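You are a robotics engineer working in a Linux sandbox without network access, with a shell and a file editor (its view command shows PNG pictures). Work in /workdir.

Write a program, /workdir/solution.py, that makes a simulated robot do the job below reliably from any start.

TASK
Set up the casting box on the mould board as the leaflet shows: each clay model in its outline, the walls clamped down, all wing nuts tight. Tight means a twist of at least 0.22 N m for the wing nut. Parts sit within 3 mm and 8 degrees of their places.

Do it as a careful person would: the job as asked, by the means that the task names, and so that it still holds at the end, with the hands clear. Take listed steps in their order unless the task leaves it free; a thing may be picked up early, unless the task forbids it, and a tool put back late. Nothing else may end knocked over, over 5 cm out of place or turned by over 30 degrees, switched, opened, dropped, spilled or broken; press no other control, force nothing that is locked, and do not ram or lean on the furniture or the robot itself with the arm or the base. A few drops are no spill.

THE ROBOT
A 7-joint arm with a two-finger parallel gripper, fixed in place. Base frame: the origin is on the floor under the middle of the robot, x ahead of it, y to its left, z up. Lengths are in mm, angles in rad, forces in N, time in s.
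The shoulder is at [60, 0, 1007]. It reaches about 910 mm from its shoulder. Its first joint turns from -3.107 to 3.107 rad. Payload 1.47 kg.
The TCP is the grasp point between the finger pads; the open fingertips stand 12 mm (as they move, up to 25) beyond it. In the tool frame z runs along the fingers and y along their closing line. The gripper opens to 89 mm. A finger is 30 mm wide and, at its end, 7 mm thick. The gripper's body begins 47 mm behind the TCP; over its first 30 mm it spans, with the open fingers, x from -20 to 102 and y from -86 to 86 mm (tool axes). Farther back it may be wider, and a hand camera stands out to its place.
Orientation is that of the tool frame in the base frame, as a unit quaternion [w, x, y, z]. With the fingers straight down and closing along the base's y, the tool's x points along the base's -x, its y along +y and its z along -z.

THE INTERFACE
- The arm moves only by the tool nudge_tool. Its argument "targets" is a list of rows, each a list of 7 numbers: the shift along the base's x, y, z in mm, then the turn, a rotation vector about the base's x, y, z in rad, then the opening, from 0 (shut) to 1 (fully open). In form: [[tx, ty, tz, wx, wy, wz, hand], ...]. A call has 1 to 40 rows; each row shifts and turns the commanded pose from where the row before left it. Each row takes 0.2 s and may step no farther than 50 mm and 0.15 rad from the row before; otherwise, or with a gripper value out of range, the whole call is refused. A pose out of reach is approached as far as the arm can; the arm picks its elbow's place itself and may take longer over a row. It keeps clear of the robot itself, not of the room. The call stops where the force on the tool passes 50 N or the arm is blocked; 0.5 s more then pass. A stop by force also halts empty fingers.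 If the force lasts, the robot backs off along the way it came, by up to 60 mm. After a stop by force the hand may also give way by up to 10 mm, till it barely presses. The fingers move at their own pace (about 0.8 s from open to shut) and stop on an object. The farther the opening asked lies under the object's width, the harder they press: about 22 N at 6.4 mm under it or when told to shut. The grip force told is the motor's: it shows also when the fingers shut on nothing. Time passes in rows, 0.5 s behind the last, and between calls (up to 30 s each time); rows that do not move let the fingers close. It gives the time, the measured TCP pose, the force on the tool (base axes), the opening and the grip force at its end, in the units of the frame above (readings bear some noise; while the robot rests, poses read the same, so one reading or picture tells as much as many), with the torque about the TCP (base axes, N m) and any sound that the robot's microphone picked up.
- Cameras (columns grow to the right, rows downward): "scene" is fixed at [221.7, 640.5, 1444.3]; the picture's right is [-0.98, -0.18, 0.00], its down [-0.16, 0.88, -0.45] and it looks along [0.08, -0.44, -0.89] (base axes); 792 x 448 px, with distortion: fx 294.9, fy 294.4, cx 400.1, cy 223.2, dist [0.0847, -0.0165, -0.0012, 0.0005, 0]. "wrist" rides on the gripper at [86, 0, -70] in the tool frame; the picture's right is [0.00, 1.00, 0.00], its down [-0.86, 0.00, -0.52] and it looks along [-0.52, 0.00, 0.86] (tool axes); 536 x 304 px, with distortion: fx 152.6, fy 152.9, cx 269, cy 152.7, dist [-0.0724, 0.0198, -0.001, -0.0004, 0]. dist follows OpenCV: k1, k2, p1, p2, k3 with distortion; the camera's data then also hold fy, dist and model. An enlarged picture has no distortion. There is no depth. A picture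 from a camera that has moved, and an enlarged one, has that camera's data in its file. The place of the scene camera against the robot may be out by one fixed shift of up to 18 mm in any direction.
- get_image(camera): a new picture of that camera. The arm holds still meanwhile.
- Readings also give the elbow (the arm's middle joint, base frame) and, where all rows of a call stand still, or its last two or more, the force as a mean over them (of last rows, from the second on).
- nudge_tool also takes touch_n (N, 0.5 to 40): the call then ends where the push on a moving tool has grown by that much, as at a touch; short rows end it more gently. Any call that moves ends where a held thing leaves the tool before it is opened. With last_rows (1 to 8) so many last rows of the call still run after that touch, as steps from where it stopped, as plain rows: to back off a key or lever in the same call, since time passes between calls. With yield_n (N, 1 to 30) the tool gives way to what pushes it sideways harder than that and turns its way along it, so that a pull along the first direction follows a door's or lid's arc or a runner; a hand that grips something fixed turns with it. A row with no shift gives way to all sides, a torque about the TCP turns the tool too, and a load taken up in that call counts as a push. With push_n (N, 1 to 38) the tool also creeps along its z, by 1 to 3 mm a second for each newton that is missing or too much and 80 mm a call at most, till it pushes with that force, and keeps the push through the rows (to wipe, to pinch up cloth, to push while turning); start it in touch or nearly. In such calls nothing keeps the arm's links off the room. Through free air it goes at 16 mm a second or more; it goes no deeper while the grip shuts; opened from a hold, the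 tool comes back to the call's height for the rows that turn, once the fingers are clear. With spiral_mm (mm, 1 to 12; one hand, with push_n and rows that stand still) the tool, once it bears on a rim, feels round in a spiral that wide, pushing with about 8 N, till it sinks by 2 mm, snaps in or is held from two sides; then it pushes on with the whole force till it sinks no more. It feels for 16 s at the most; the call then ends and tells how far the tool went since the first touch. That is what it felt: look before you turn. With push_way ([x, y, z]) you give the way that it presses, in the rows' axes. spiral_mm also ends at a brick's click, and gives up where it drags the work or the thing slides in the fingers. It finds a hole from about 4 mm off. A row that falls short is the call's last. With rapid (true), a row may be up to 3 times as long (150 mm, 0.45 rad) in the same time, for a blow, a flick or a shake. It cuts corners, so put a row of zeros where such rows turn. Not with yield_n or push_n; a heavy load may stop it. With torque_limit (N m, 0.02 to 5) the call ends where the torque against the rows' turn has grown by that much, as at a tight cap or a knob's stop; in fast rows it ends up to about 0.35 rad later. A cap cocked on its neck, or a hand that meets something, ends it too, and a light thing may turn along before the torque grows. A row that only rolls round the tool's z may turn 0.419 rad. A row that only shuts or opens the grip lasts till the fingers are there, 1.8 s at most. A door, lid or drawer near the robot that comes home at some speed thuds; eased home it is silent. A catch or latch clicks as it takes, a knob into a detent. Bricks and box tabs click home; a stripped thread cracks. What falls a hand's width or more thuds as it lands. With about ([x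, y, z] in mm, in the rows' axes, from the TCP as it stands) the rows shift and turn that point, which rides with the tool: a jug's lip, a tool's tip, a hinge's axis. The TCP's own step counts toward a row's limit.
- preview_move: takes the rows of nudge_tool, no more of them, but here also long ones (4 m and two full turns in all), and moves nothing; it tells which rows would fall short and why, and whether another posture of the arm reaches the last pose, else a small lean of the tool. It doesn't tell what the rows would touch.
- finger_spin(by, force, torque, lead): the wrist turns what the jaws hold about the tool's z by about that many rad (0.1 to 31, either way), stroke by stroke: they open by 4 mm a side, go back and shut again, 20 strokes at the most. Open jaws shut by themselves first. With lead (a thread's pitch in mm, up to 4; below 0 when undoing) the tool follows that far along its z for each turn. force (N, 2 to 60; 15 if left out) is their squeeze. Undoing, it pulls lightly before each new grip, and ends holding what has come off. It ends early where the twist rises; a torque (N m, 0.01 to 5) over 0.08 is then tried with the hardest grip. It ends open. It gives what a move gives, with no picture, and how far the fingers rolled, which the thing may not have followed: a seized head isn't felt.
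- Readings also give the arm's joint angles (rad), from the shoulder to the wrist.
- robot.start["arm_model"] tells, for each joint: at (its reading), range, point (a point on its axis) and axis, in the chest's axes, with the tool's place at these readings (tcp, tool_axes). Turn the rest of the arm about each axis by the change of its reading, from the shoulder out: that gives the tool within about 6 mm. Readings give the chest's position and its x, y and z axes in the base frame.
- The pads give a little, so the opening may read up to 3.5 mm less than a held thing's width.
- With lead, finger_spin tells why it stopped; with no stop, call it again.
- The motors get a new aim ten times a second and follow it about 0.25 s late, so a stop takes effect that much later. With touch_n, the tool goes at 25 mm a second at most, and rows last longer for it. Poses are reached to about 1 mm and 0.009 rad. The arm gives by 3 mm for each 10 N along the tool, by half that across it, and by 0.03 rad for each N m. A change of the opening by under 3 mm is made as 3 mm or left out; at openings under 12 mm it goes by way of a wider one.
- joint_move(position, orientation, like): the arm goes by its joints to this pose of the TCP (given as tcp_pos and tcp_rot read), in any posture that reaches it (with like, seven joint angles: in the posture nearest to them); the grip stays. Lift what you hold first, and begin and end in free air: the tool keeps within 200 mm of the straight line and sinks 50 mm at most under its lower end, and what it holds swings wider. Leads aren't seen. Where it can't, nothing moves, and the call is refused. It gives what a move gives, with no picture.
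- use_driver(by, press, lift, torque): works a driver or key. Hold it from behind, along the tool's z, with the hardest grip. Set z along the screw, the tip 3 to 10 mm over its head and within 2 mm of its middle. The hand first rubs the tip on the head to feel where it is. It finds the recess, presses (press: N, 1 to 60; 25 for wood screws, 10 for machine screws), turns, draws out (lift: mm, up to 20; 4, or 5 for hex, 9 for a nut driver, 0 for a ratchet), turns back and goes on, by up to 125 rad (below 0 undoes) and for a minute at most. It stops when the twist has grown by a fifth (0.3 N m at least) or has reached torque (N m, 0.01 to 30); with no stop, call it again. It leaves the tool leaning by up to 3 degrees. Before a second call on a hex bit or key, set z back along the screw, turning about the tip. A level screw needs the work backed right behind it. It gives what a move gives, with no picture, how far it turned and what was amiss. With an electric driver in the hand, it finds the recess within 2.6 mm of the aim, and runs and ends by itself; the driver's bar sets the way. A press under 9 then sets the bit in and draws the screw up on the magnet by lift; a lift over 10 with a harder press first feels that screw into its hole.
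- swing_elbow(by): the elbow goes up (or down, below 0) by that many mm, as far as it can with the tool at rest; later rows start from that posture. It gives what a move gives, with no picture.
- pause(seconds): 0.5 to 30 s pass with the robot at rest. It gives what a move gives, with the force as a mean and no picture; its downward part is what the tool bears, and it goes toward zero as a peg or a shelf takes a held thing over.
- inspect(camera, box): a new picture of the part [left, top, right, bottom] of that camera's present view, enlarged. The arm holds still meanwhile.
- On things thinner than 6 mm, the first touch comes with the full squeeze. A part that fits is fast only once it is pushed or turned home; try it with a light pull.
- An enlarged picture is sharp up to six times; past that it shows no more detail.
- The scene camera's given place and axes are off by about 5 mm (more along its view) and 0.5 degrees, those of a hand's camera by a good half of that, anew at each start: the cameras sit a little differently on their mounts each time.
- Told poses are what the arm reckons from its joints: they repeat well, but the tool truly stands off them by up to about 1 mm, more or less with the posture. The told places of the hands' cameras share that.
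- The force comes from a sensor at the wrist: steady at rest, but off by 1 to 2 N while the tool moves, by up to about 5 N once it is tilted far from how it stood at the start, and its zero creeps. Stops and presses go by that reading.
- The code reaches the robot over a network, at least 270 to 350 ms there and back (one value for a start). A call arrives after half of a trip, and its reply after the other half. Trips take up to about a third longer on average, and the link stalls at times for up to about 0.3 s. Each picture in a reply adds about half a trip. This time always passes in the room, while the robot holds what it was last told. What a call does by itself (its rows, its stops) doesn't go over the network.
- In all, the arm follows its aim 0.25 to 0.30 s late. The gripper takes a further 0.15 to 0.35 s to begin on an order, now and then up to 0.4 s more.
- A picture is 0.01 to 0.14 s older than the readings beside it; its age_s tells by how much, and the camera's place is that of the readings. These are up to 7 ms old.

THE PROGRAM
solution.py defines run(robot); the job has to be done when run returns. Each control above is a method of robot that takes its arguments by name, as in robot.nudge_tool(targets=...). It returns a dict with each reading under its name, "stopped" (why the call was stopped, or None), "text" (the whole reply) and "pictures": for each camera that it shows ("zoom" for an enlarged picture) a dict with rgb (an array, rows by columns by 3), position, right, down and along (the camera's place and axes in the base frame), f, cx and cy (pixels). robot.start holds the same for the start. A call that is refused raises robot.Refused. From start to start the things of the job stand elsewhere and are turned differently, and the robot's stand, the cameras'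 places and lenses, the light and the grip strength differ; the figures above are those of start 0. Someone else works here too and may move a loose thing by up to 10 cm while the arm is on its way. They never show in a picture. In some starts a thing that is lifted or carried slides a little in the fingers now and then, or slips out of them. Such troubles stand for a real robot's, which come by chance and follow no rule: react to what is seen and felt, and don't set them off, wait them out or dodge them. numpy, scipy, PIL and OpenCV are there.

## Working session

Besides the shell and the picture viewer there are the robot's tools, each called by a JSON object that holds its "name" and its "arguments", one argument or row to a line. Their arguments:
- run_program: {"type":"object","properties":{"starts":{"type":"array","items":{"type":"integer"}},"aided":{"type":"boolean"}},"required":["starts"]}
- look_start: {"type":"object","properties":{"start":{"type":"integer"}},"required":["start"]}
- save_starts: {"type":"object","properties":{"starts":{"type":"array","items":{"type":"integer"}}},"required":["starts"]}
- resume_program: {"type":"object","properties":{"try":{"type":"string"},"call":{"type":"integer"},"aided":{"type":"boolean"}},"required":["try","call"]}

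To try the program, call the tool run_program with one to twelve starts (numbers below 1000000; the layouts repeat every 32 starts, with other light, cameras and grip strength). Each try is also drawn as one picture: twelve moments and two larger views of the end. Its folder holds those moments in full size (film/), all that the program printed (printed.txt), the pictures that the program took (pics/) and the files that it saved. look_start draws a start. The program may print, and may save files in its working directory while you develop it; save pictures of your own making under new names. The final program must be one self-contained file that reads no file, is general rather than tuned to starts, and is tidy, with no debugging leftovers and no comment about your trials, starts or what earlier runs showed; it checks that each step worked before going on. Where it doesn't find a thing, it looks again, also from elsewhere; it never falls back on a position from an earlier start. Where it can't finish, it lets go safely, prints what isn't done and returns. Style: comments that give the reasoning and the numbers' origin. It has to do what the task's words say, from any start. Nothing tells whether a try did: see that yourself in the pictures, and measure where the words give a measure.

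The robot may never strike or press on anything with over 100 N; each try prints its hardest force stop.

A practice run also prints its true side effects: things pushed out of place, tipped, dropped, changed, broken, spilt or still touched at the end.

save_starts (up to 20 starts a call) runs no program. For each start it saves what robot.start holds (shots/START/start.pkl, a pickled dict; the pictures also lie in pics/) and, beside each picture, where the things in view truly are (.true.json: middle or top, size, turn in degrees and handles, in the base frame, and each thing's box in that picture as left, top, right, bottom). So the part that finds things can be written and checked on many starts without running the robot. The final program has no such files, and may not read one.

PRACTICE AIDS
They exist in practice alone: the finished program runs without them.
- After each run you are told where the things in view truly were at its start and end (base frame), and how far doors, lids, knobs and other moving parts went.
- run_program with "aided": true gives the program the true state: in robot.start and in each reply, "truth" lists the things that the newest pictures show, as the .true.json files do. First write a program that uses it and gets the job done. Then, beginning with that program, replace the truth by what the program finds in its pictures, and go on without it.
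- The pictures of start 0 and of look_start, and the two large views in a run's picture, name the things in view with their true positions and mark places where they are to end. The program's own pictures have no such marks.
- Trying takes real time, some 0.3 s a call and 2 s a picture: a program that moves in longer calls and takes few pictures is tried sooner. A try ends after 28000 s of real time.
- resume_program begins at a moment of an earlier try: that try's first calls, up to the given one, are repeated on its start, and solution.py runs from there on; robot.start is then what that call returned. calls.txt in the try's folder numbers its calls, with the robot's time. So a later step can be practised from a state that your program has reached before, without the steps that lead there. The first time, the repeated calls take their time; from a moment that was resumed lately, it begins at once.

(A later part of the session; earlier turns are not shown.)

View /workdir/pics/tiles_014_start14.png

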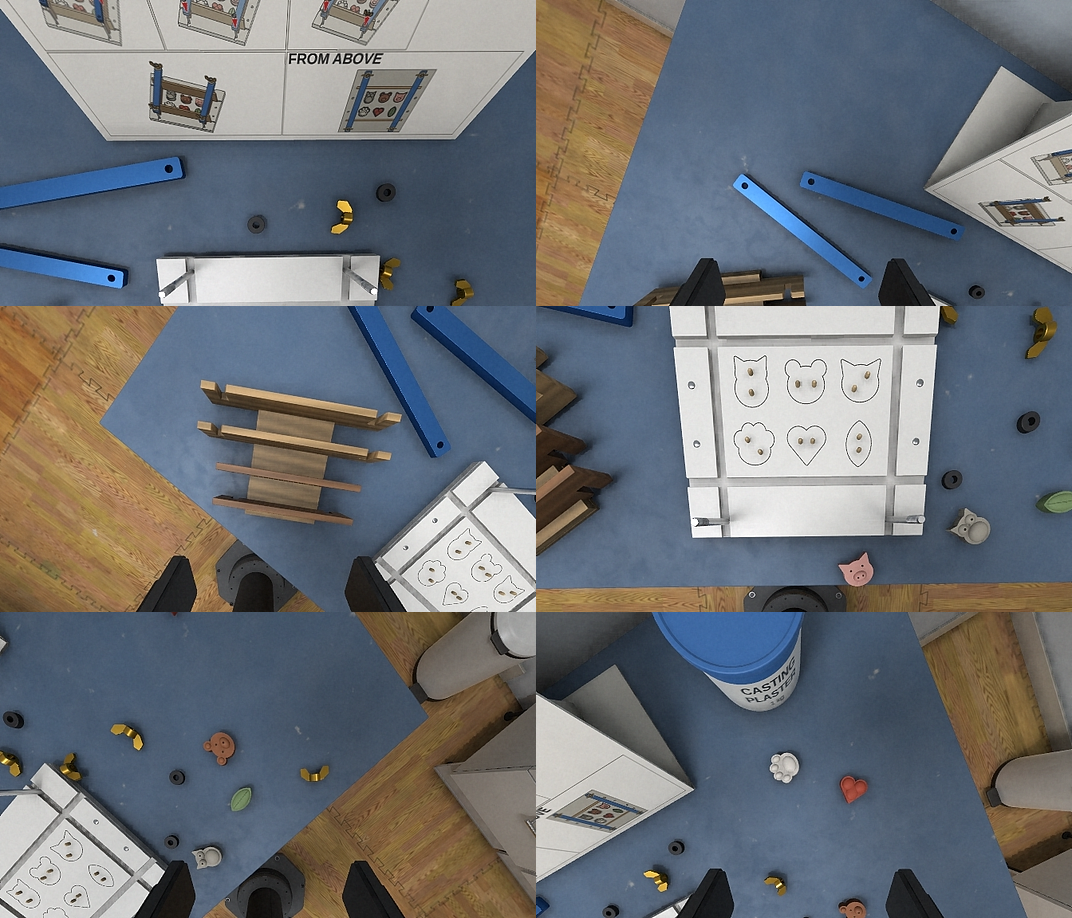

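View /workdir/pics/tiles_014_start4.png

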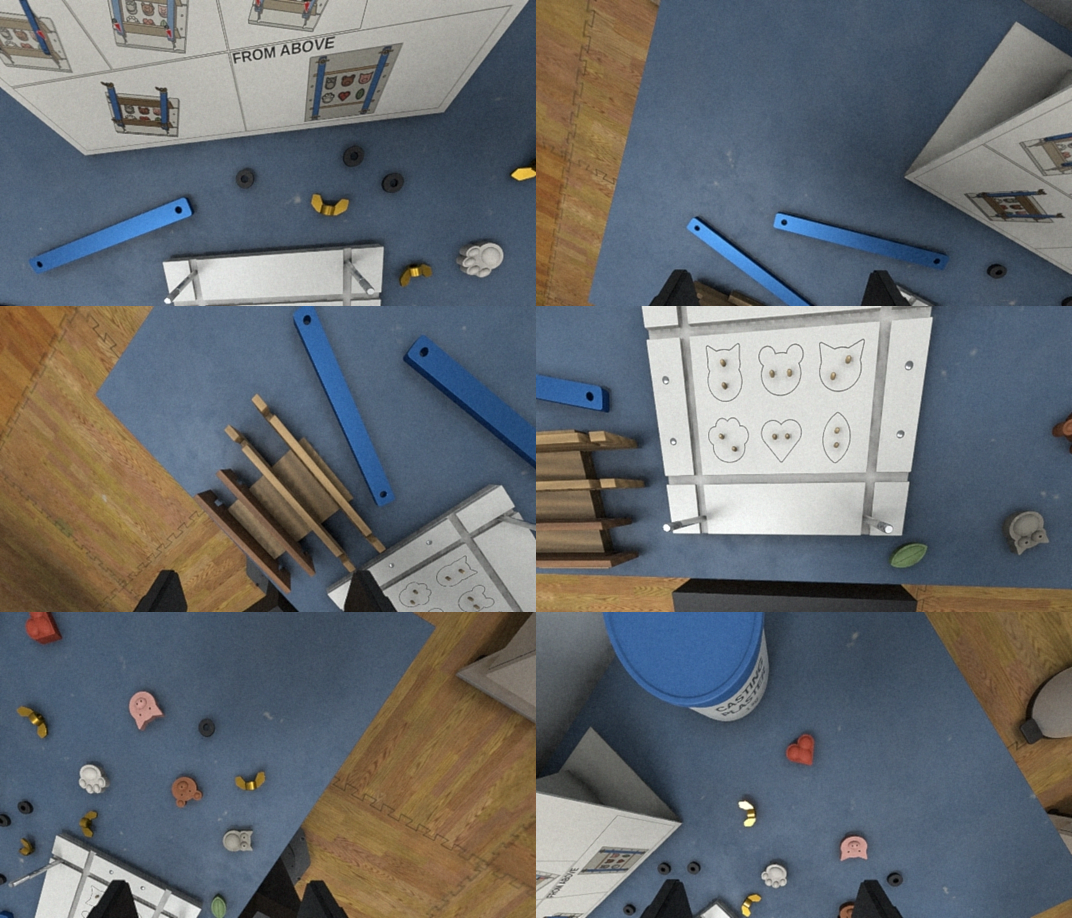

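```bash
cd /workdir && cat dev/e5.py; for r in 010 011 012 013; do echo == $r; cut -c1-190 runs/${r}_start0/printed.txt | head -60; done
```

```text
def run(robot):
    x=X(robot);a=x.a;a.hand=0
    sh=SHAPES['nut'];goal=B0@flat(100,118,STUD_TOP)
    def st(t): print(t,'%.2f'%a.joints[6],a.gap,a.force,a.torque[2],(a.stopped or '')[:150],[l for l in a.text.split('\n') if 'sound' in l or 'crack' in l])
    st('start')
    for j in range(2):
      for k in range(20):
        a.rows([[0,0,0,0,0,-.1]]+[[0]*6]*2);st('s')
        if abs(a.torque[2])>.9 or a.joints[6]>2.9:break
      x.zoom(cube(goal@flat(0,0,-18),sh,14),'nh')
      if abs(a.torque[2])>.9:break
      a.set_gap(52);st('open');a.rows([[0,0,0,0,0,np.pi/8]]*8+[[0]*6]*2);st('back');a.set_gap(0);st('shut')
    a.set_gap(52);st('open');a.move(shifted(a.T,(0,0,40)))
    x.zoom(cube(goal@flat(0,0,-18),sh,14),'nh')
    x.save()
== 010
['stopped', 'text', 't', 'tcp_pos', 'tcp_rot', 'force', 'mean force', 'wrist_torque', 'finger_gap', 'grip_force', 'joint angles', 'elbow', "joints allow a turn about the tool's z of", 'chest
err [-0.3  0.4  0.   0.  -0.   0. ]
washer [599.68 163.37 739.31] 1.0
err [-0.3 -0.1  0.1  0.  -0.   0. ]
grip [599.4 163.3 766.1] gap 22.0 F [-0.3 -0.4 -0.6] M [ 0.06 -0.04  0.  ] stop None []
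err [-0.3 -0.7 -0.6  0.1 -0.3  1.8]
inhand [-0.21  0.02  0.26 -0.21  1.77 -0.  ] 1.0 97
err [ 0.3 -0.5 -0.7  0.1 -0.3  1.8]
touch [606.3 324.9 841.7] gap 22.0 F [-0.1 -0.4  0. ] M [ 0.05 -0.02  0.  ] stop stopped in row 18: the force on the tool changed by as much as was asked; the commanded pose now lies on the 
[ 0.24 -0.24 -0.85]
rest [606.4 324.9 841.7] gap 22.0 F [ 0.2 -0.3 -0.3] M [0.03 0.02 0.  ] stop None []
up2 [606.3 325.  844.1] gap 22.0 F [-0.3 -0.4 -0.5] M [ 0.05 -0.05 -0.02] stop None []
err [-0.1 -0.3  0.1 -0.  -0.  -0. ]
err [-0.8 -0.2  0.  -2.  -0.   0.4]
washer [662.18  26.56 739.27] 1.0
err [ 0.2 -0.3  0.2 -2.  -0.   0.4]
grip [662.4  26.4 766.2] gap 22.0 F [ 0.2 -0.4 -0.4] M [ 0.06  0.03 -0.01] stop None []
err [-0.2 -0.6 -0.2 -1.2 -4.3 -0.4]
inhand [-0.21  0.23  0.15  0.19  1.24  0.  ] 0.9895833333333334 96
err [-0.7  0.4 -0.1 -1.6 -2.3 -0.4]
touch [440.  157.4 844.2] gap 22.0 F [ 0.  -0.5 -0.3] M [ 0.07  0.   -0.01] stop stopped in row 17: the force on the tool changed by as much as was asked; the commanded pose now lies on the 
[-0.29 -0.38  1.62]
rest [440.  157.5 844.4] gap 22.0 F [-0.4 -0.6 -0.3] M [ 0.07 -0.02 -0.01] stop None []
up2 [440.2 157.6 846.4] gap 22.0 F [-0.2 -0.4 -0.7] M [ 0.04 -0.01  0.  ] stop None []
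err [ 0.3  0.1  0.2 -0.4  2.  -0. ]
wrist 3.1324163741430233
nut [[  0.35   0.09  -0.93 627.45]
 [ -0.9   -0.24  -0.36 218.67]
 [ -0.25   0.97  -0.01 747.65]] 0.9745454545454545
at [606.6 209.9 770.3] gap 56.4 F [-2.9 -2.1  7.1] M [0.3  0.18 0.13] stop None []
grip [605.5 210.4 765.9] gap 40.9 F [ 0.1 -0.1 -0.8] M [0.01 0.02 0.  ] stop None []
lifted [605.3 210.3 806.2] gap 40.9 F [ 0.1 -0.4 -1.2] M [ 0.05  0.01 -0.01] stop None []
inhand [-2.17 -0.56 -1.65  4.09 -9.59  5.65] 0.43724696356275305 247
[[  0.06   0.19   0.98 -25.59]
 [ -0.98  -0.17   0.09  -0.77]
 [  0.19  -0.97   0.17  16.65]
 [  0.     0.     0.     1.  ]]
tool z [ 0.87  0.26 -0.42] nut z [0.57 0.08 0.82] [ 0.29  0.48  0.    2.51 -0.   -0.99 -0.  ]
tilted [600.6 162.3 881.2] gap 40.9 F [ 0.2 -1.9 -0.3] M [0.11 0.01 0.28] stop None []
[ 0.42  0.48 -0.14  2.52 -0.03 -0.99  0.08] [-0.4  0.3  1.2 -0.4 -1.2  1.2]
[ 0.29  0.87  0.    2.35 -0.   -1.21 -0.  ]
near [601.7 161.8 787.2] gap 40.9 F [ 0.1 -1.8  0. ] M [0.1  0.04 0.25] stop None []
[ 0.39  0.82 -0.11  2.37 -0.01 -1.19  0.09] [ 0.7 -0.2  1.   0.6 -1.1 -0.4]
touch [602.3 162.3 778.7] gap 40.9 F [ 0.  -1.2  0.1] M [0.11 0.14 0.17] stop stopped in row 9: the force on the tool changed by as much as was asked; the commanded pose now lies on the row'
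4.541546217270479
== 011
nut [604.7  161.14 739.31] 1.548693932052355 0.9692307692307692
at [605.8 161.  767.6] gap 56.4 F [-0.2 -0.5 -0.7] M [ 0.08 -0.04 -0.01] stop None []
grip [605.7 161.  767.7] gap 41.2 F [-0.1 -0.7 -0.8] M [ 0.09 -0.02  0.  ] stop None []
err [-0.8  0.5 -0.4 -4.  -0.2  2.5]
inhand [-0.11  0.26 -0.24  0.15 -0.31  0.18] 0.8806584362139918 243
err [-0.6  0.2 -0.3  1.6  2.8 -0.7]
   sink 2.6:[ 0 -1  0] 1.7:[ 0 -1  0] 0.4:[ 0 -1  0] -0.4:[ 0 -1  0] -1.8:[ 0 -1  0] -1.7:[ 0 -1  0] -3.0:[ 0 -1  0] -4.2:[ 0 -1  0] -5.2:[0 0 0] -6.4:[0 0 0] -7.7:[0 0 0] -8.5:[ 0 -1  0] -9
0 -2.42 [  0.39  -0.33 -10.67] [-2.5 -4.5  5.1] [-0.03  0.09  0.03] None
1 -2.05 [  0.1   -0.46 -10.57] [-2.  -2.9  4.7] [-0.04  0.09  0.02] None
2 -1.69 [  0.13  -0.51 -10.67] [ 1.7 -2.   2.5] [0.04 0.11 0.02] None
3 -1.31 [  0.11  -0.16 -10.97] [ 0.7 -1.9  2.5] [0.   0.05 0.03] None
4 -0.94 [  0.15  -0.13 -11.07] [ 1.8 -1.8  2.9] [0.07 0.13 0.04] None
5 -0.58 [  0.56  -0.07 -10.97] [ 3.  -1.4  1.9] [0.2  0.13 0.04] None
6 -0.21 [  0.68  -0.03 -11.07] [ 3.5 -1.1  1.6] [0.15 0.03 0.01] None
7 0.17 [  0.62  -0.12 -11.37] [ 2.  -2.3  2.5] [-0.01 -0.1   0.03] None
8 0.53 [  0.73  -0.18 -11.47] [ 2.3 -2.4  2.5] [ 0.07 -0.14  0.03] None
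9 0.91 [  0.78  -0.24 -11.87] [ 1.4 -4.   3. ] [ 0.08 -0.1   0.02] None
10 1.29 [  0.91  -0.33 -11.97] [ 3.2 -3.1  0.8] [ 0.05 -0.16 -0.01] None
11 1.65 [  0.78  -0.03 -11.97] [ 2.1 -3.4  1.5] [ 0.04 -0.16  0.01] None
12 2.03 [  0.77  -0.08 -12.07] [-0.9 -4.1  2.2] [-0.08 -0.22  0.02] None
13 2.41 [  0.72  -0.12 -12.27] [ 0.6 -4.2  2.2] [-0.02 -0.07  0.01] None
== 012
start 2.41 [ 0.84 -1.56 16.  ] 41.2 [ 0.5 -4.4  2.3] [-0.04 -0.07  0.02] 
back -0.51 [-1.   -1.13 13.7 ] 52.1 [-0.1 -0.6 -1. ] [ 0.07 -0.01 -0.01] 
shut -0.51 [ 0.42 -0.99 14.6 ] 41.2 [ 2.2 -1.8  0.7] [-0.03 -0.14 -0.01] 
fwd 2.41 [ 0.49 -0.35 13.7 ] 41.2 [ 6.2 -0.2  0. ] [0.15 0.08 0.03] 
back -0.50 [-1.21 -1.62 12.8 ] 52.1 [-0.1 -0.5 -0.8] [ 0.07 -0.01 -0.01] 
shut -0.50 [ 0.13 -1.13 13.5 ] 41.2 [ 2.6 -1.7 -1.1] [ 0.1  -0.02  0.01] 
fwd 2.43 [ 0.49  0.07 12.7 ] 41.2 [ 5.2 -0.3 -0.9] [ 0.1  -0.2   0.03] 
back -0.49 [-1.49 -1.05 12.1 ] 52.1 [-0.3 -0.9 -0.9] [ 0.12 -0.04  0.  ] 
shut -0.49 [ 0.35 -1.06 12.8 ] 41.2 [ 2.5 -1.  -0.9] [-0.05 -0.19 -0.04] 
fwd 2.43 [ 0.42 -0.28 11.8 ] 41.2 [ 6.2 -0.4 -0.8] [0.15 0.03 0.03] 
back -0.50 [-1.42 -0.98 11.8 ] 52.1 [-0.2 -0.4 -0.9] [ 0.06 -0.03  0.  ] 
shut -0.49 [ 0.21 -0.92 12.1 ] 41.2 [ 2.2 -1.6  0.6] [ 0.07 -0.01  0.02] 
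fwd 2.43 [ 0.56 -0.14 11.3 ] 41.2 [ 5.  -0.7 -0.7] [ 0.05 -0.2   0.04] 
back -0.48 [-0.64 -1.06 11.1 ] 52.1 [-0.4 -0.5 -1.3] [ 0.08 -0.05  0.  ] 
shut -0.48 [ 0.56 -1.13 11.3 ] 41.2 [ 2.4 -1.6  0.3] [ 0.02 -0.11  0.02] 
fwd 2.43 [ 0.35 -0.21 10.5 ] 41.2 [ 5.8 -0.9 -0.9] [ 0.13 -0.01  0.01] 
back -0.48 [-1.7  -1.12  9.5 ] 52.1 [-0.2 -0.7 -0.8] [ 0.09 -0.02 -0.01] 
shut -0.48 [ 0.21 -1.06 10.1 ] 41.2 [ 2.9 -1.1 -1.2] [0.07 0.02 0.  ] 
fwd 2.44 [ 0.49 -0.07  9.5 ] 41.2 [ 5.2 -1.2 -1.3] [ 0.1  -0.02  0.03] 
back -0.48 [-0.92 -0.77  8.8 ] 52.1 [ 0.  -0.3 -1.4] [ 0.03  0.   -0.01] 
shut -0.48 [ 0.56 -0.85  9.3 ] 41.2 [ 2.3 -1.7 -1.5] [ 0.02 -0.11 -0.01] 
fwd 2.43 [ 0.49 -0.21  8.5 ] 41.2 [ 6.  -1.  -0.9] [0.18 0.05 0.01] 
back -0.48 [-1.14 -1.41  8.4 ] 52.1 [-0.2 -0.6 -1.3] [ 0.09 -0.04  0.  ] 
shut -0.48 [ 0.35 -1.2   8.6 ] 41.2 [ 2.5 -0.7 -1.2] [-0.03 -0.16 -0.01] 
fwd 2.44 [0.56 0.14 7.9 ] 41.2 [ 4.8 -0.7 -1.3] [ 0.01 -0.16  0.03] 
back -0.47 [-0.86 -1.13  7.7 ] 52.1 [-0.2 -0.5 -1.1] [ 0.06 -0.03  0.  ] 
shut -0.47 [ 0.35 -1.06  7.7 ] 41.2 [ 2.6 -1.  -1. ] [0.06 0.01 0.  ] 
fwd 2.44 [0.49 0.07 7.2 ] 41.2 [ 6.3 -0.4 -1.1] [0.14 0.03 0.03] 
back -0.47 [-1.35 -1.48  6.9 ] 52.1 [ 0.  -0.4 -1. ] [ 0.06 -0.01 -0.01] 
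shut -0.47 [ 0.13 -1.27  7.  ] 41.2 [ 2.3 -1.1 -1.1] [ 0.06 -0.03  0.02] 
fwd 2.44 [ 0.7 -0.   6.5] 41.2 [ 5.8 -0.7 -1.1] [ 0.01 -0.19  0.03] 
back -0.47 [-1.14 -1.83  5.8 ] 52.1 [-0.2 -0.6 -1.2] [ 0.08 -0.02  0.  ] 
shut -0.47 [ 0.49 -1.77  6.1 ] 41.2 [ 1.8 -2.1 -1.3] [ 0.07 -0.01  0.01] 
fwd 2.44 [0.42 0.14 5.2 ] 41.2 [ 6.8  0.6 -1.1] [0.26 0.05 0.04] 
back -0.47 [-1.35 -1.48  5.2 ] 52.1 [-0.1 -0.5 -1.3] [ 0.06  0.   -0.01] 
shut -0.47 [ 0.28 -1.27  5.7 ] 41.2 [ 2.5 -1.8  0.2] [ 0.07 -0.07  0.  ] 
fwd 0.37 [-0.64 -1.34  5.  ] 34.4 [ 1.2  0.9 -0.9] [ 0.09  0.1  -0.08] stopped in row 4: the torque grew by the amount asked; the commanded pose is now the measured one
small 0.41 [-0.79 -1.62  5.8 ] 16.3 [-0.2 -0.5  1.3] [ 0.03 -0.01  0.02] 
small 0.46 [-0.86 -1.55  5.8 ] 16.3 [-0.3 -0.2  1.7] [-0.01 -0.01  0.03] 
small 0.51 [-0.86 -1.55  5.7 ] 16.3 [-0.3 -0.9  1.4] [ 0.05 -0.03  0.04] 
small 0.55 [-0.86 -1.41  5.7 ] 16.3 [ 0.1 -0.8  1.6] [0.01 0.02 0.05] 
small 0.60 [-0.79 -1.34  5.7 ] 16.3 [-0.1 -0.2  1.4] [-0.02  0.02  0.05] 
small 0.65 [-0.78 -1.2   5.7 ] 16.3 [-0.1 -0.8  1.3] [0.1  0.05 0.05] 
small 0.69 [-0.78 -1.2   5.7 ] 16.3 [-0.3 -0.8  1.8] [ 0.06 -0.02  0.04] 
small 0.74 [-0.86 -1.13  5.7 ] 16.3 [ 0.2 -0.9  1.4] [0.02 0.05 0.05] 
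small 0.79 [-0.93 -1.06  5.7 ] 16.3 [-0.1 -0.9  1.4] [0.07 0.01 0.04] 
small 0.83 [-0.85 -0.99  5.6 ] 16.3 [0.6 1.4 1. ] [0.08 0.03 0.04] 
small 0.88 [-0.85 -0.99  6.1 ] 16.3 [0.4 2.3 1. ] [0.03 0.03 0.05] 
small 0.93 [-0.78 -0.92  6.1 ] 16.3 [0.6 2.4 0.9] [0.04 0.   0.06] 
small 0.97 [-0.78 -0.92  6.1 ] 16.3 [0.6 2.6 1.3] [0.01 0.   0.06] 
small 1.02 [-0.71 -0.85  6.1 ] 16.3 [0.  2.  1.4] [ 0.06 -0.02  0.07] 
open 1.02 [-0.64 -1.48  5.3 ] 51.7 [-0.1 -0.5 -1.4] [ 0.06 -0.02  0.  ] 
== 013
start 1.02 16.3 [0.6 2.4 1.6] 0.07  []
s 1.11 16.3 [2.9 3.  0.7] 0.07  []
s 1.21 16.3 [2.7 3.  0.7] 0.05  []
s 1.30 16.3 [3.1 3.3 0.6] 0.05  []
s 1.39 16.3 [2.1 3.4 0.4] 0.04  []
s 1.48 16.3 [2.5 3.  0.3] 0.05  []
s 1.57 16.7 [2.3 2.2 1.1] 0.1  []
s 1.66 16.7 [2.4 1.3 0.9] 0.09  []
s 1.76 16.7 [2.6 0.4 1. ] 0.06  []
s 1.85 16.7 [ 2.6 -0.6  1.2] 0.01  []
s 1.95 16.3 [ 2.  -1.7  1.7] 0.06  []
s 2.04 16.7 [ 0.9 -2.1  2.5] 0.11  []
s 2.12 17.7 [ 5.1 -1.2  1.1] 0.54  []
s 2.20 20.7 [ 3.7 -1.2  0.9] 1.07  []
open 2.18 52.1 [ 0.2 -0.2 -1.2] -0.01  []
```

```bash
cd /workdir && for r in 008 009; do echo == $r; cut -c1-230 runs/${r}_start0/printed.txt | head -70; done
```

```text
== 008
{'stopped': None, 'text': 'would fall short: row 1 (row 1: the arm is stretched; short by 198.0 mm and 0.0 rad; no clear posture reaches the last pose from here)', 'would fall short': 'row 1 (row 1: the arm is stretched; short by 
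[ 0.81 -0.39  0.    2.76 -0.49 -0.44  1.43]
side [ 329.3  400.1 1080.9] gap 88.7 F [ 0.  -0.3  0.4] M [-0.02  0.05  0.03] stop None ['mean force: [-0.14, -0.24, 0.65]']
[ 0.81 -0.39  0.    2.75 -0.49 -0.44 -0.14]
side [ 331.5  400.4 1079.9] gap 40.5 F [-0.3  0.1  0.5] M [-0.06  0.04 -0.01] stop None ['mean force: [-0.22, -0.06, 0.56]']
paw [540.64 107.18 739.64] 149.32176272493666 0.9743589743589743 156
  exact 2 (np.float64(1.0108915434675037), np.float64(0.005803467958836964))
grip [541.  107.9 766.2] gap 41.2 F [ 0.1 -0.3 -0.1] M [ 0.04  0.01 -0.01] stop None ['mean force: [0.05, -0.26, -0.08]']
  exact 2 (np.float64(0.44787074848651265), np.float64(0.0032549889638361705))
hover [386.1 331.  799.8] gap 41.2 F [ 0.6  0.  -0.5] M [0.   0.1  0.01] stop None ['mean force: [0.42, -0.09, -0.44]']
inhand [-0.24 -1.17  0.02 -0.14 -0.23 -1.24] 0.910958904109589 146
  exact 2 (np.float64(0.7687186136921708), np.float64(0.003529437434929938))
  down 8.9 [387.3 331.1 793. ] gap 41.2 F [ 0.3 -0.1 -0.8] M [0.01 0.05 0.  ] stop None ['mean force: [0.21, -0.11, -0.72]']
  down 7.8 [387.1 331.3 791.9] gap 41.2 F [ 0.3  0.  -0.6] M [0.   0.05 0.01] stop None ['mean force: [0.38, -0.08, -0.65]']
  down 5.4 [387.3 331.4 789.5] gap 41.2 F [ 0.2 -0.1 -0.6] M [0.   0.04 0.01] stop None ['mean force: [0.21, -0.04, -0.64]']
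  down 4.3 [387.3 331.6 788.4] gap 41.2 F [ 0.2  0.1 -0.5] M [0.02 0.06 0.  ] stop None ['mean force: [0.14, 0.07, -0.5]']
  down 2.1 [387.4 331.7 786.2] gap 41.2 F [-0.1  0.  -0.3] M [0.03 0.02 0.  ] stop None ['mean force: [-0.04, 0.03, -0.35]']
  down 0.8 [387.4 331.7 784.9] gap 41.2 F [ 0.4  0.  -0.4] M [0.02 0.07 0.  ] stop None ['mean force: [0.16, 0.08, -0.3]']
  down 0.1 [387.5 331.8 784.2] gap 41.2 F [-0.1 -0.4  2.2] M [0.03 0.03 0.  ] stop None ['mean force: [-0.2, -0.41, 1.58]']
  down 0.1 [387.5 331.9 784.2] gap 41.2 F [-0.6 -0.3  4.5] M [-0.08  0.07  0.  ] stop None ['mean force: [-0.87, -1.09, 4.7]']
open [387.4 331.8 784.2] gap 49.6 F [ 0.3 -0.1 -0.1] M [0.01 0.05 0.01] stop None ['mean force: [0.35, -0.06, -0.05]']
placed [-3.45  0.07  3.66 -0.52  4.51 -0.44] 0.8193548387096774 155
owl [584.13  13.11 739.4 ] 141.8903006723764 0.9602272727272727 176
  exact 2 (np.float64(0.7643303938422686), np.float64(0.003092653198916757))
grip [585.3  15.7 765.6] gap 33.6 F [-0.1 -0.3 -0.2] M [0.02 0.01 0.  ] stop None ['mean force: [0.16, -0.3, -0.21]']
  exact 2 (np.float64(0.828326512279047), np.float64(0.0045286337253495615))
hover [431.3 374.3 799.5] gap 33.6 F [ 0.  -0.5 -0.7] M [0.06 0.   0.  ] stop None ['mean force: [-0.04, -0.34, -0.69]']
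inhand [ 0.16  0.76  0.44 -0.05 -0.06 -0.21] 0.9580838323353293 167
  exact 2 (np.float64(0.6089636068591928), np.float64(0.0037440285760412316))
  down 9.3 [430.6 375.  793.4] gap 33.6 F [ 0.1  0.  -0.7] M [0.01 0.02 0.01] stop None ['mean force: [0.19, 0.06, -0.68]']
  down 8.5 [430.4 374.9 792.6] gap 33.6 F [ 0.1  0.1 -0.6] M [-0.02  0.02  0.  ] stop None ['mean force: [0.03, 0.02, -0.7]']
  down 6.1 [430.2 375.1 790.2] gap 33.6 F [ 0.1 -0.1 -0.6] M [0.01 0.02 0.  ] stop None ['mean force: [0.17, -0.1, -0.53]']
  down 5.0 [430.  374.8 789.1] gap 33.6 F [ 0.1 -0.1 -0.3] M [-0.01  0.05  0.  ] stop None ['mean force: [-0.07, -0.32, -0.27]']
  down 2.9 [429.8 374.6 787. ] gap 33.6 F [-0.8 -0.8 -0.7] M [-0.01  0.06  0.  ] stop None ['mean force: [-0.74, -0.73, -0.17]']
  down 1.9 [429.9 374.6 786. ] gap 33.6 F [-0.3 -0.3 -0.5] M [-0.02  0.01  0.  ] stop None ['mean force: [-0.63, -0.62, -0.31]']
  down -0.1 [429.9 374.6 784. ] gap 33.6 F [-0.1  0.  -0.5] M [0.01 0.   0.01] stop None ['mean force: [-0.08, -0.2, -0.52]']
  down -0.1 [429.9 374.6 784. ] gap 33.6 F [-0.7 -0.6  2.4] M [-0.01 -0.02  0.02] stop None ['mean force: [-0.68, -0.84, 1.84]']
open [430.  374.9 782.9] gap 41.6 F [-0.1 -0.1 -0.3] M [ 0.02 -0.01  0.  ] stop None ['mean force: [-0.25, -0.27, 0.26]']
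placed [ 0.09  1.67  0.99  1.32 -0.83  0.23] 0.9302325581395349 172
heart [718.44 152.5  739.2 ] 90.78024569160789 0.9416058394160584 137
  exact 2 (np.float64(0.35935150314881703), np.float64(0.004177563494414145))
grip [718.7 152.6 765.1] gap 38.0 F [-0.1 -0.4 -0.5] M [0.08 0.   0.  ] stop None ['mean force: [-0.01, -0.32, -0.52]']
  exact 2 (np.float64(0.41825116719222327), np.float64(0.009097649168247544))
hover [429.1 288.5 799.3] gap 38.0 F [ 0.  -0.2 -0.9] M [0.04 0.01 0.  ] stop None ['mean force: [-0.01, -0.28, -0.95]']
inhand [-0.45 -0.92  0.09  0.11 -0.37 -0.56] 0.9761904761904762 126
  exact 2 (np.float64(0.9495261828663253), np.float64(0.007660427386377994))
  down 9.7 [428.4 287.3 793.2] gap 38.0 F [-0.2 -0.5 -0.9] M [ 0.07 -0.04  0.  ] stop None ['mean force: [-0.09, -0.43, -0.9]']
  down 8.7 [428.3 287.4 792.2] gap 38.0 F [-0.1 -0.3 -0.7] M [ 0.04 -0.01  0.  ] stop None ['mean force: [-0.02, -0.34, -0.64]']
  down 6.6 [428.3 287.5 790.1] gap 38.0 F [-0.1 -0.3 -1. ] M [ 0.04 -0.02  0.  ] stop None ['mean force: [-0.12, -0.32, -0.9]']
  down 4.5 [428.3 287.7 788. ] gap 38.0 F [ 0.  -0.4 -0.5] M [0.06 0.01 0.  ] stop None ['mean force: [0.05, -0.34, -0.71]']
  down 3.3 [428.3 287.4 786.8] gap 38.0 F [ 0.1 -0.3 -0.8] M [0.05 0.02 0.  ] stop None ['mean force: [0.1, -0.36, -0.78]']
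  down 2.2 [428.3 287.6 785.7] gap 38.0 F [-0.1 -0.2 -0.6] M [ 0.03 -0.02 -0.01] stop None ['mean force: [-0.07, -0.27, -0.79]']
  down 0.0 [428.3 287.5 783.5] gap 38.0 F [ 0.  -0.1 -0.7] M [ 0.02 -0.01 -0.01] stop None ['mean force: [0.04, -0.07, -0.73]']
  down -0.4 [428.4 287.6 783.1] gap 38.0 F [-0.5 -0.5  2.2] M [-0.01  0.03  0.  ] stop None ['mean force: [-0.32, -0.38, 1.54]']
open [428.2 287.7 781.9] gap 46.0 F [ 0.  -0.3 -0.4] M [0.04 0.   0.  ] stop None ['mean force: [-0.12, -0.16, 0.45]']
placed [-0.18 -0.45 -0.95  0.18  0.2  -0.15] 0.927007299270073 137
== 009
0 0.4/0.0(0.0) 0.8/0.0(0.0) 1.2/0.8(0.1) 1.6/0.8(0.1) 2.0/0.8(0.0) 2.4/1.9(0.6) 2.0/1.9(0.6) 1.6/0.7(0.2) 1.2/0.7(0.2) 0.8/0.0(0.2) 0.4/0.0(0.2) 0.0/0.0(0.2) -0.4/-1.1(0.2) -0.8/-1.1(0.2) -0.4/-1.1(0.2) 0.0/-1.1(0.2)
1 0.4/0.0(0.1) 0.8/0.0(0.1) 1.2/0.9(0.3) 1.6/0.9(0.3) 2.0/2.0(0.6) 2.4/2.0(0.6) 2.0/2.0(0.6) 1.6/1.2(0.4) 1.2/1.2(0.3) 0.8/1.2(0.3) 0.4/0.1(0.1) 0.0/0.2(0.0) -0.4/0.2(0.0) -0.8/-0.8(0.2) -0.4/-0.8(0.1) 0.0/0.1(0.4)
2 0.4/0.2(0.4) 0.8/1.1(0.1) 1.2/1.1(0.2) 1.6/2.3(0.3) 2.0/2.2(0.4) 2.4/2.2(0.4) 2.0/2.2(0.4) 1.6/2.2(0.4) 1.2/1.0(0.3) 0.8/1.1(0.3) 0.4/1.1(0.3) 0.0/0.2(0.5) -0.4/0.3(0.5) -0.8/-0.8(0.4) -0.4/-0.7(0.2) 0.0/0.2(0.6)
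5 0.4/0.0(0.6) 0.8/0.0(0.6) 1.2/0.8(1.0) 1.6/0.8(1.0) 2.0/1.6(1.0) 2.4/1.6(1.0) 2.0/1.6(1.0) 1.6/1.6(1.0) 1.2/0.8(1.0) 0.8/0.8(1.0) 0.4/-0.2(1.0) 0.0/-0.2(1.0) -0.4/-1.0(1.0) -0.8/-1.0(1.0) -0.4/-1.0(1.1) 0.0/-1.0(1.1)
long wall [233.29 549.61 745.18] -21.351109802679385 0.5428571428571428 350
at [219.5 554.6 799.9] gap 27.9 F [-0.1  0.1 -0.3] M [-0.01 -0.01  0.  ] stop None []
grip [219.4 554.6 800.1] gap 9.1 F [-0.2 -0.1 -0.6] M [ 0.02 -0.01 -0.01] stop None []
lifted [219.5 555.1 830. ] gap 8.7 F [-0.1  0.  -1.5] M [ 0.01 -0.01  0.  ] stop None []
hover [513.4 352.7 819. ] gap 8.7 F [-0.2 -0.1 -1.3] M [ 0.01 -0.03  0.  ] stop None []
inhand [-0.1   0.91 -0.91 -1.02  0.31  0.04] 0.7612903225806451 310
  exact 2 (np.float64(0.9151821272087407), np.float64(0.007181606983065782))
   sink 6.1:[0 0 0] 5.5:[0 0 1] 5.4:[-1 -2  4] 5.4:[-3 -3  8] 5.4:[-4 -4 11]
open [513.4 353.1 810.4] gap 20.3 F [ 0.  -0.3 -0.6] M [ 0.04  0.   -0.01] stop None []
placed [-1.   -0.41  5.77 -1.36  2.68 -0.08] 0.7003257328990228 307
long wall [217.54 506.37 745.26] -21.478003027369837 0.6432748538011696 342
at [203.7 511.9 800.4] gap 28.3 F [ 0.1 -0.1 -0.8] M [0.02 0.02 0.  ] stop None []
grip [203.7 511.9 800.5] gap 8.7 F [ 0.  -0.1 -0.7] M [-0.02  0.02 -0.02] stop None []
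lifted [203.9 512.1 830.2] gap 8.7 F [ 0.  -0.2 -1.4] M [ 0.03  0.01 -0.01] stop None []
hover [411.3 250.  818.7] gap 8.7 F [-0.1 -0.2 -1.1] M [ 0.01 -0.03 -0.01] stop None []
inhand [ 0.76  0.39 -0.74  0.16  0.05 -0.35] 0.7475409836065574 305
  exact 2 (np.float64(1.0465610652475645), np.float64(0.00861593636581535))
   sink 7.3:[0 0 0] 5.9:[ 0 -1  2] 5.6:[-1 -2  6] 5.4:[-3 -3 10]
open [411.8 251.3 811.4] gap 20.3 F [ 0.  -0.3 -0.3] M [ 0.04  0.   -0.01] stop None []
placed [-1.27 -0.14  2.41 -1.    1.1   0.09] 0.7387387387387387 333
short wall [199.78 463.65 745.2 ] -21.648939706132143 0.5870646766169154 402
at [199.3 463.4 800.4] gap 28.3 F [ 0.2  0.  -0.9] M [0.01 0.03 0.  ] stop None []
grip [199.4 463.4 800.5] gap 8.7 F [ 0.3 -0.4 -0.8] M [ 0.02  0.03 -0.01] stop None []
lifted [199.1 463.4 830.4] gap 8.7 F [-0.2 -0.3 -1.5] M [ 0.04 -0.03 -0.01] stop None []
hover [522.4 241.9 864.2] gap 8.7 F [ 0.1 -0.3 -1.1] M [0.05 0.   0.  ] stop None []
inhand [ 0.45 -0.   -0.73  0.12  0.21 -0.7 ] 0.7472826086956522 368
  exact 2 (np.float64(0.4748539190254947), np.float64(0.005856200531311788))
   sink 50.7:[0 0 0] 47.1:[0 0 0] 43.0:[0 0 0] 39.2:[0 0 0] 34.4:[0 0 0] 31.1:[0 0 0] 26.8:[0 0 0] 22.6:[0 0 0] 18.9:[0 0 0] 14.7:[0 0 0] 10.8:[0 0 0] 7.2:[0 0 0] 2.9:[0 0 0] -0.1:[-1 -1  3] -0.2:[-4 -3 11]
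open [522.7 241.8 805.9] gap 21.3 F [-0.3 -0.1 -0.7] M [ 0.02 -0.05 -0.01] stop None []
placed [-1.46 -0.01  1.48 -0.09  1.09 -0.04] 0.6534391534391535 378
short wall [182.52 420.9  745.25] -21.21461772282278 0.6393034825870647 402
at [183.1 421.3 800.5] gap 27.9 F [-0.1 -0.4 -0.3] M [ 0.04 -0.03  0.  ] stop None []
grip [183.  421.  800.6] gap 8.7 F [ 0.1 -0.1 -0.4] M [ 0.04 -0.02  0.  ] stop None []
lifted [182.6 421.  830.5] gap 8.7 F [-0.1 -0.4 -1.2] M [ 0.05 -0.02 -0.01] stop None []
hover [381.1 381.5 865.3] gap 8.7 F [ 0.  -0.3 -1.4] M [ 0.03 -0.01 -0.01] stop None []
inhand [ 0.13  0.15 -0.76  0.48  0.26 -0.04] 0.8862433862433863 378
  exact 2 (np.float64(0.7075919835653501), np.float64(0.0023365755207025063))
   sink 50.9:[0 0 0] 46.7:[0 0 0] 42.6:[0 0 0] 38.9:[0 0 0] 34.8:[0 0 0] 30.7:[0 0 0] 26.9:[0 0 0] 22.5:[0 0 0] 19.4:[0 0 0] 14.8:[0 0 0] 11.1:[0 0 0] 7.1:[0 0 0] 3.2:[0 0 0] 0.1:[0 0 2] 0.1:[-3 -3 11]
open [380.4 382.4 806.2] gap 21.3 F [-0.3 -0.2 -0.5] M [ 0.02 -0.06  0.  ] stop None []
placed [-0.84 -0.07 -0.29 -0.08 -0.1   0.02] 0.6931216931216931 378
bar [327.15 670.71 739.34] -41.27745903602802 0.8095238095238095 294
at [345.4 654.6 766.7] gap 42.0 F [ 0.  -0.1 -1. ] M [ 0.   -0.01 -0.01] stop None []
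grip [345.4 654.6 766.8] gap 23.9 F [-0.2 -0.3 -1.1] M [ 0.02 -0.02 -0.02] stop None []
lifted [345.8 654.  796.5] gap 23.9 F [ 0.  -0.3 -2.8] M [ 0.   -0.04  0.  ] stop None []
hover [540.4 258.6 874.8] gap 23.9 F [ 0.  -0.1 -2.9] M [ 0.04 -0.04 -0.01] stop None []
inhand [ 0.2  -0.05  0.5  -0.03 -0.13  0.16] 0.8297872340425532 282
  exact 2 (np.float64(0.6607014352562021), np.float64(0.004769259894100327))
   sink 37.2:[ 0 -1  0] 33.4:[0 0 0] 29.6:[0 0 0] 24.6:[0 0 0] 21.1:[0 0 0] 17.0:[0 0 0] 13.6:[0 0 1] 9.1:[0 0 0] 5.1:[-1  0  0] 1.1:[ 0 -1  0] -0.6:[-1 -1  3] -0.5:[-6 -3 13]
open [540.4 258.7 831. ] gap 35.5 F [ 0.3 -0.7 -1. ] M [ 0.1   0.05 -0.01] stop None []
placed [ 0.24 -0.38 -1.27 -0.71 -0.4   0.23] 0.6530612244897959 294
```

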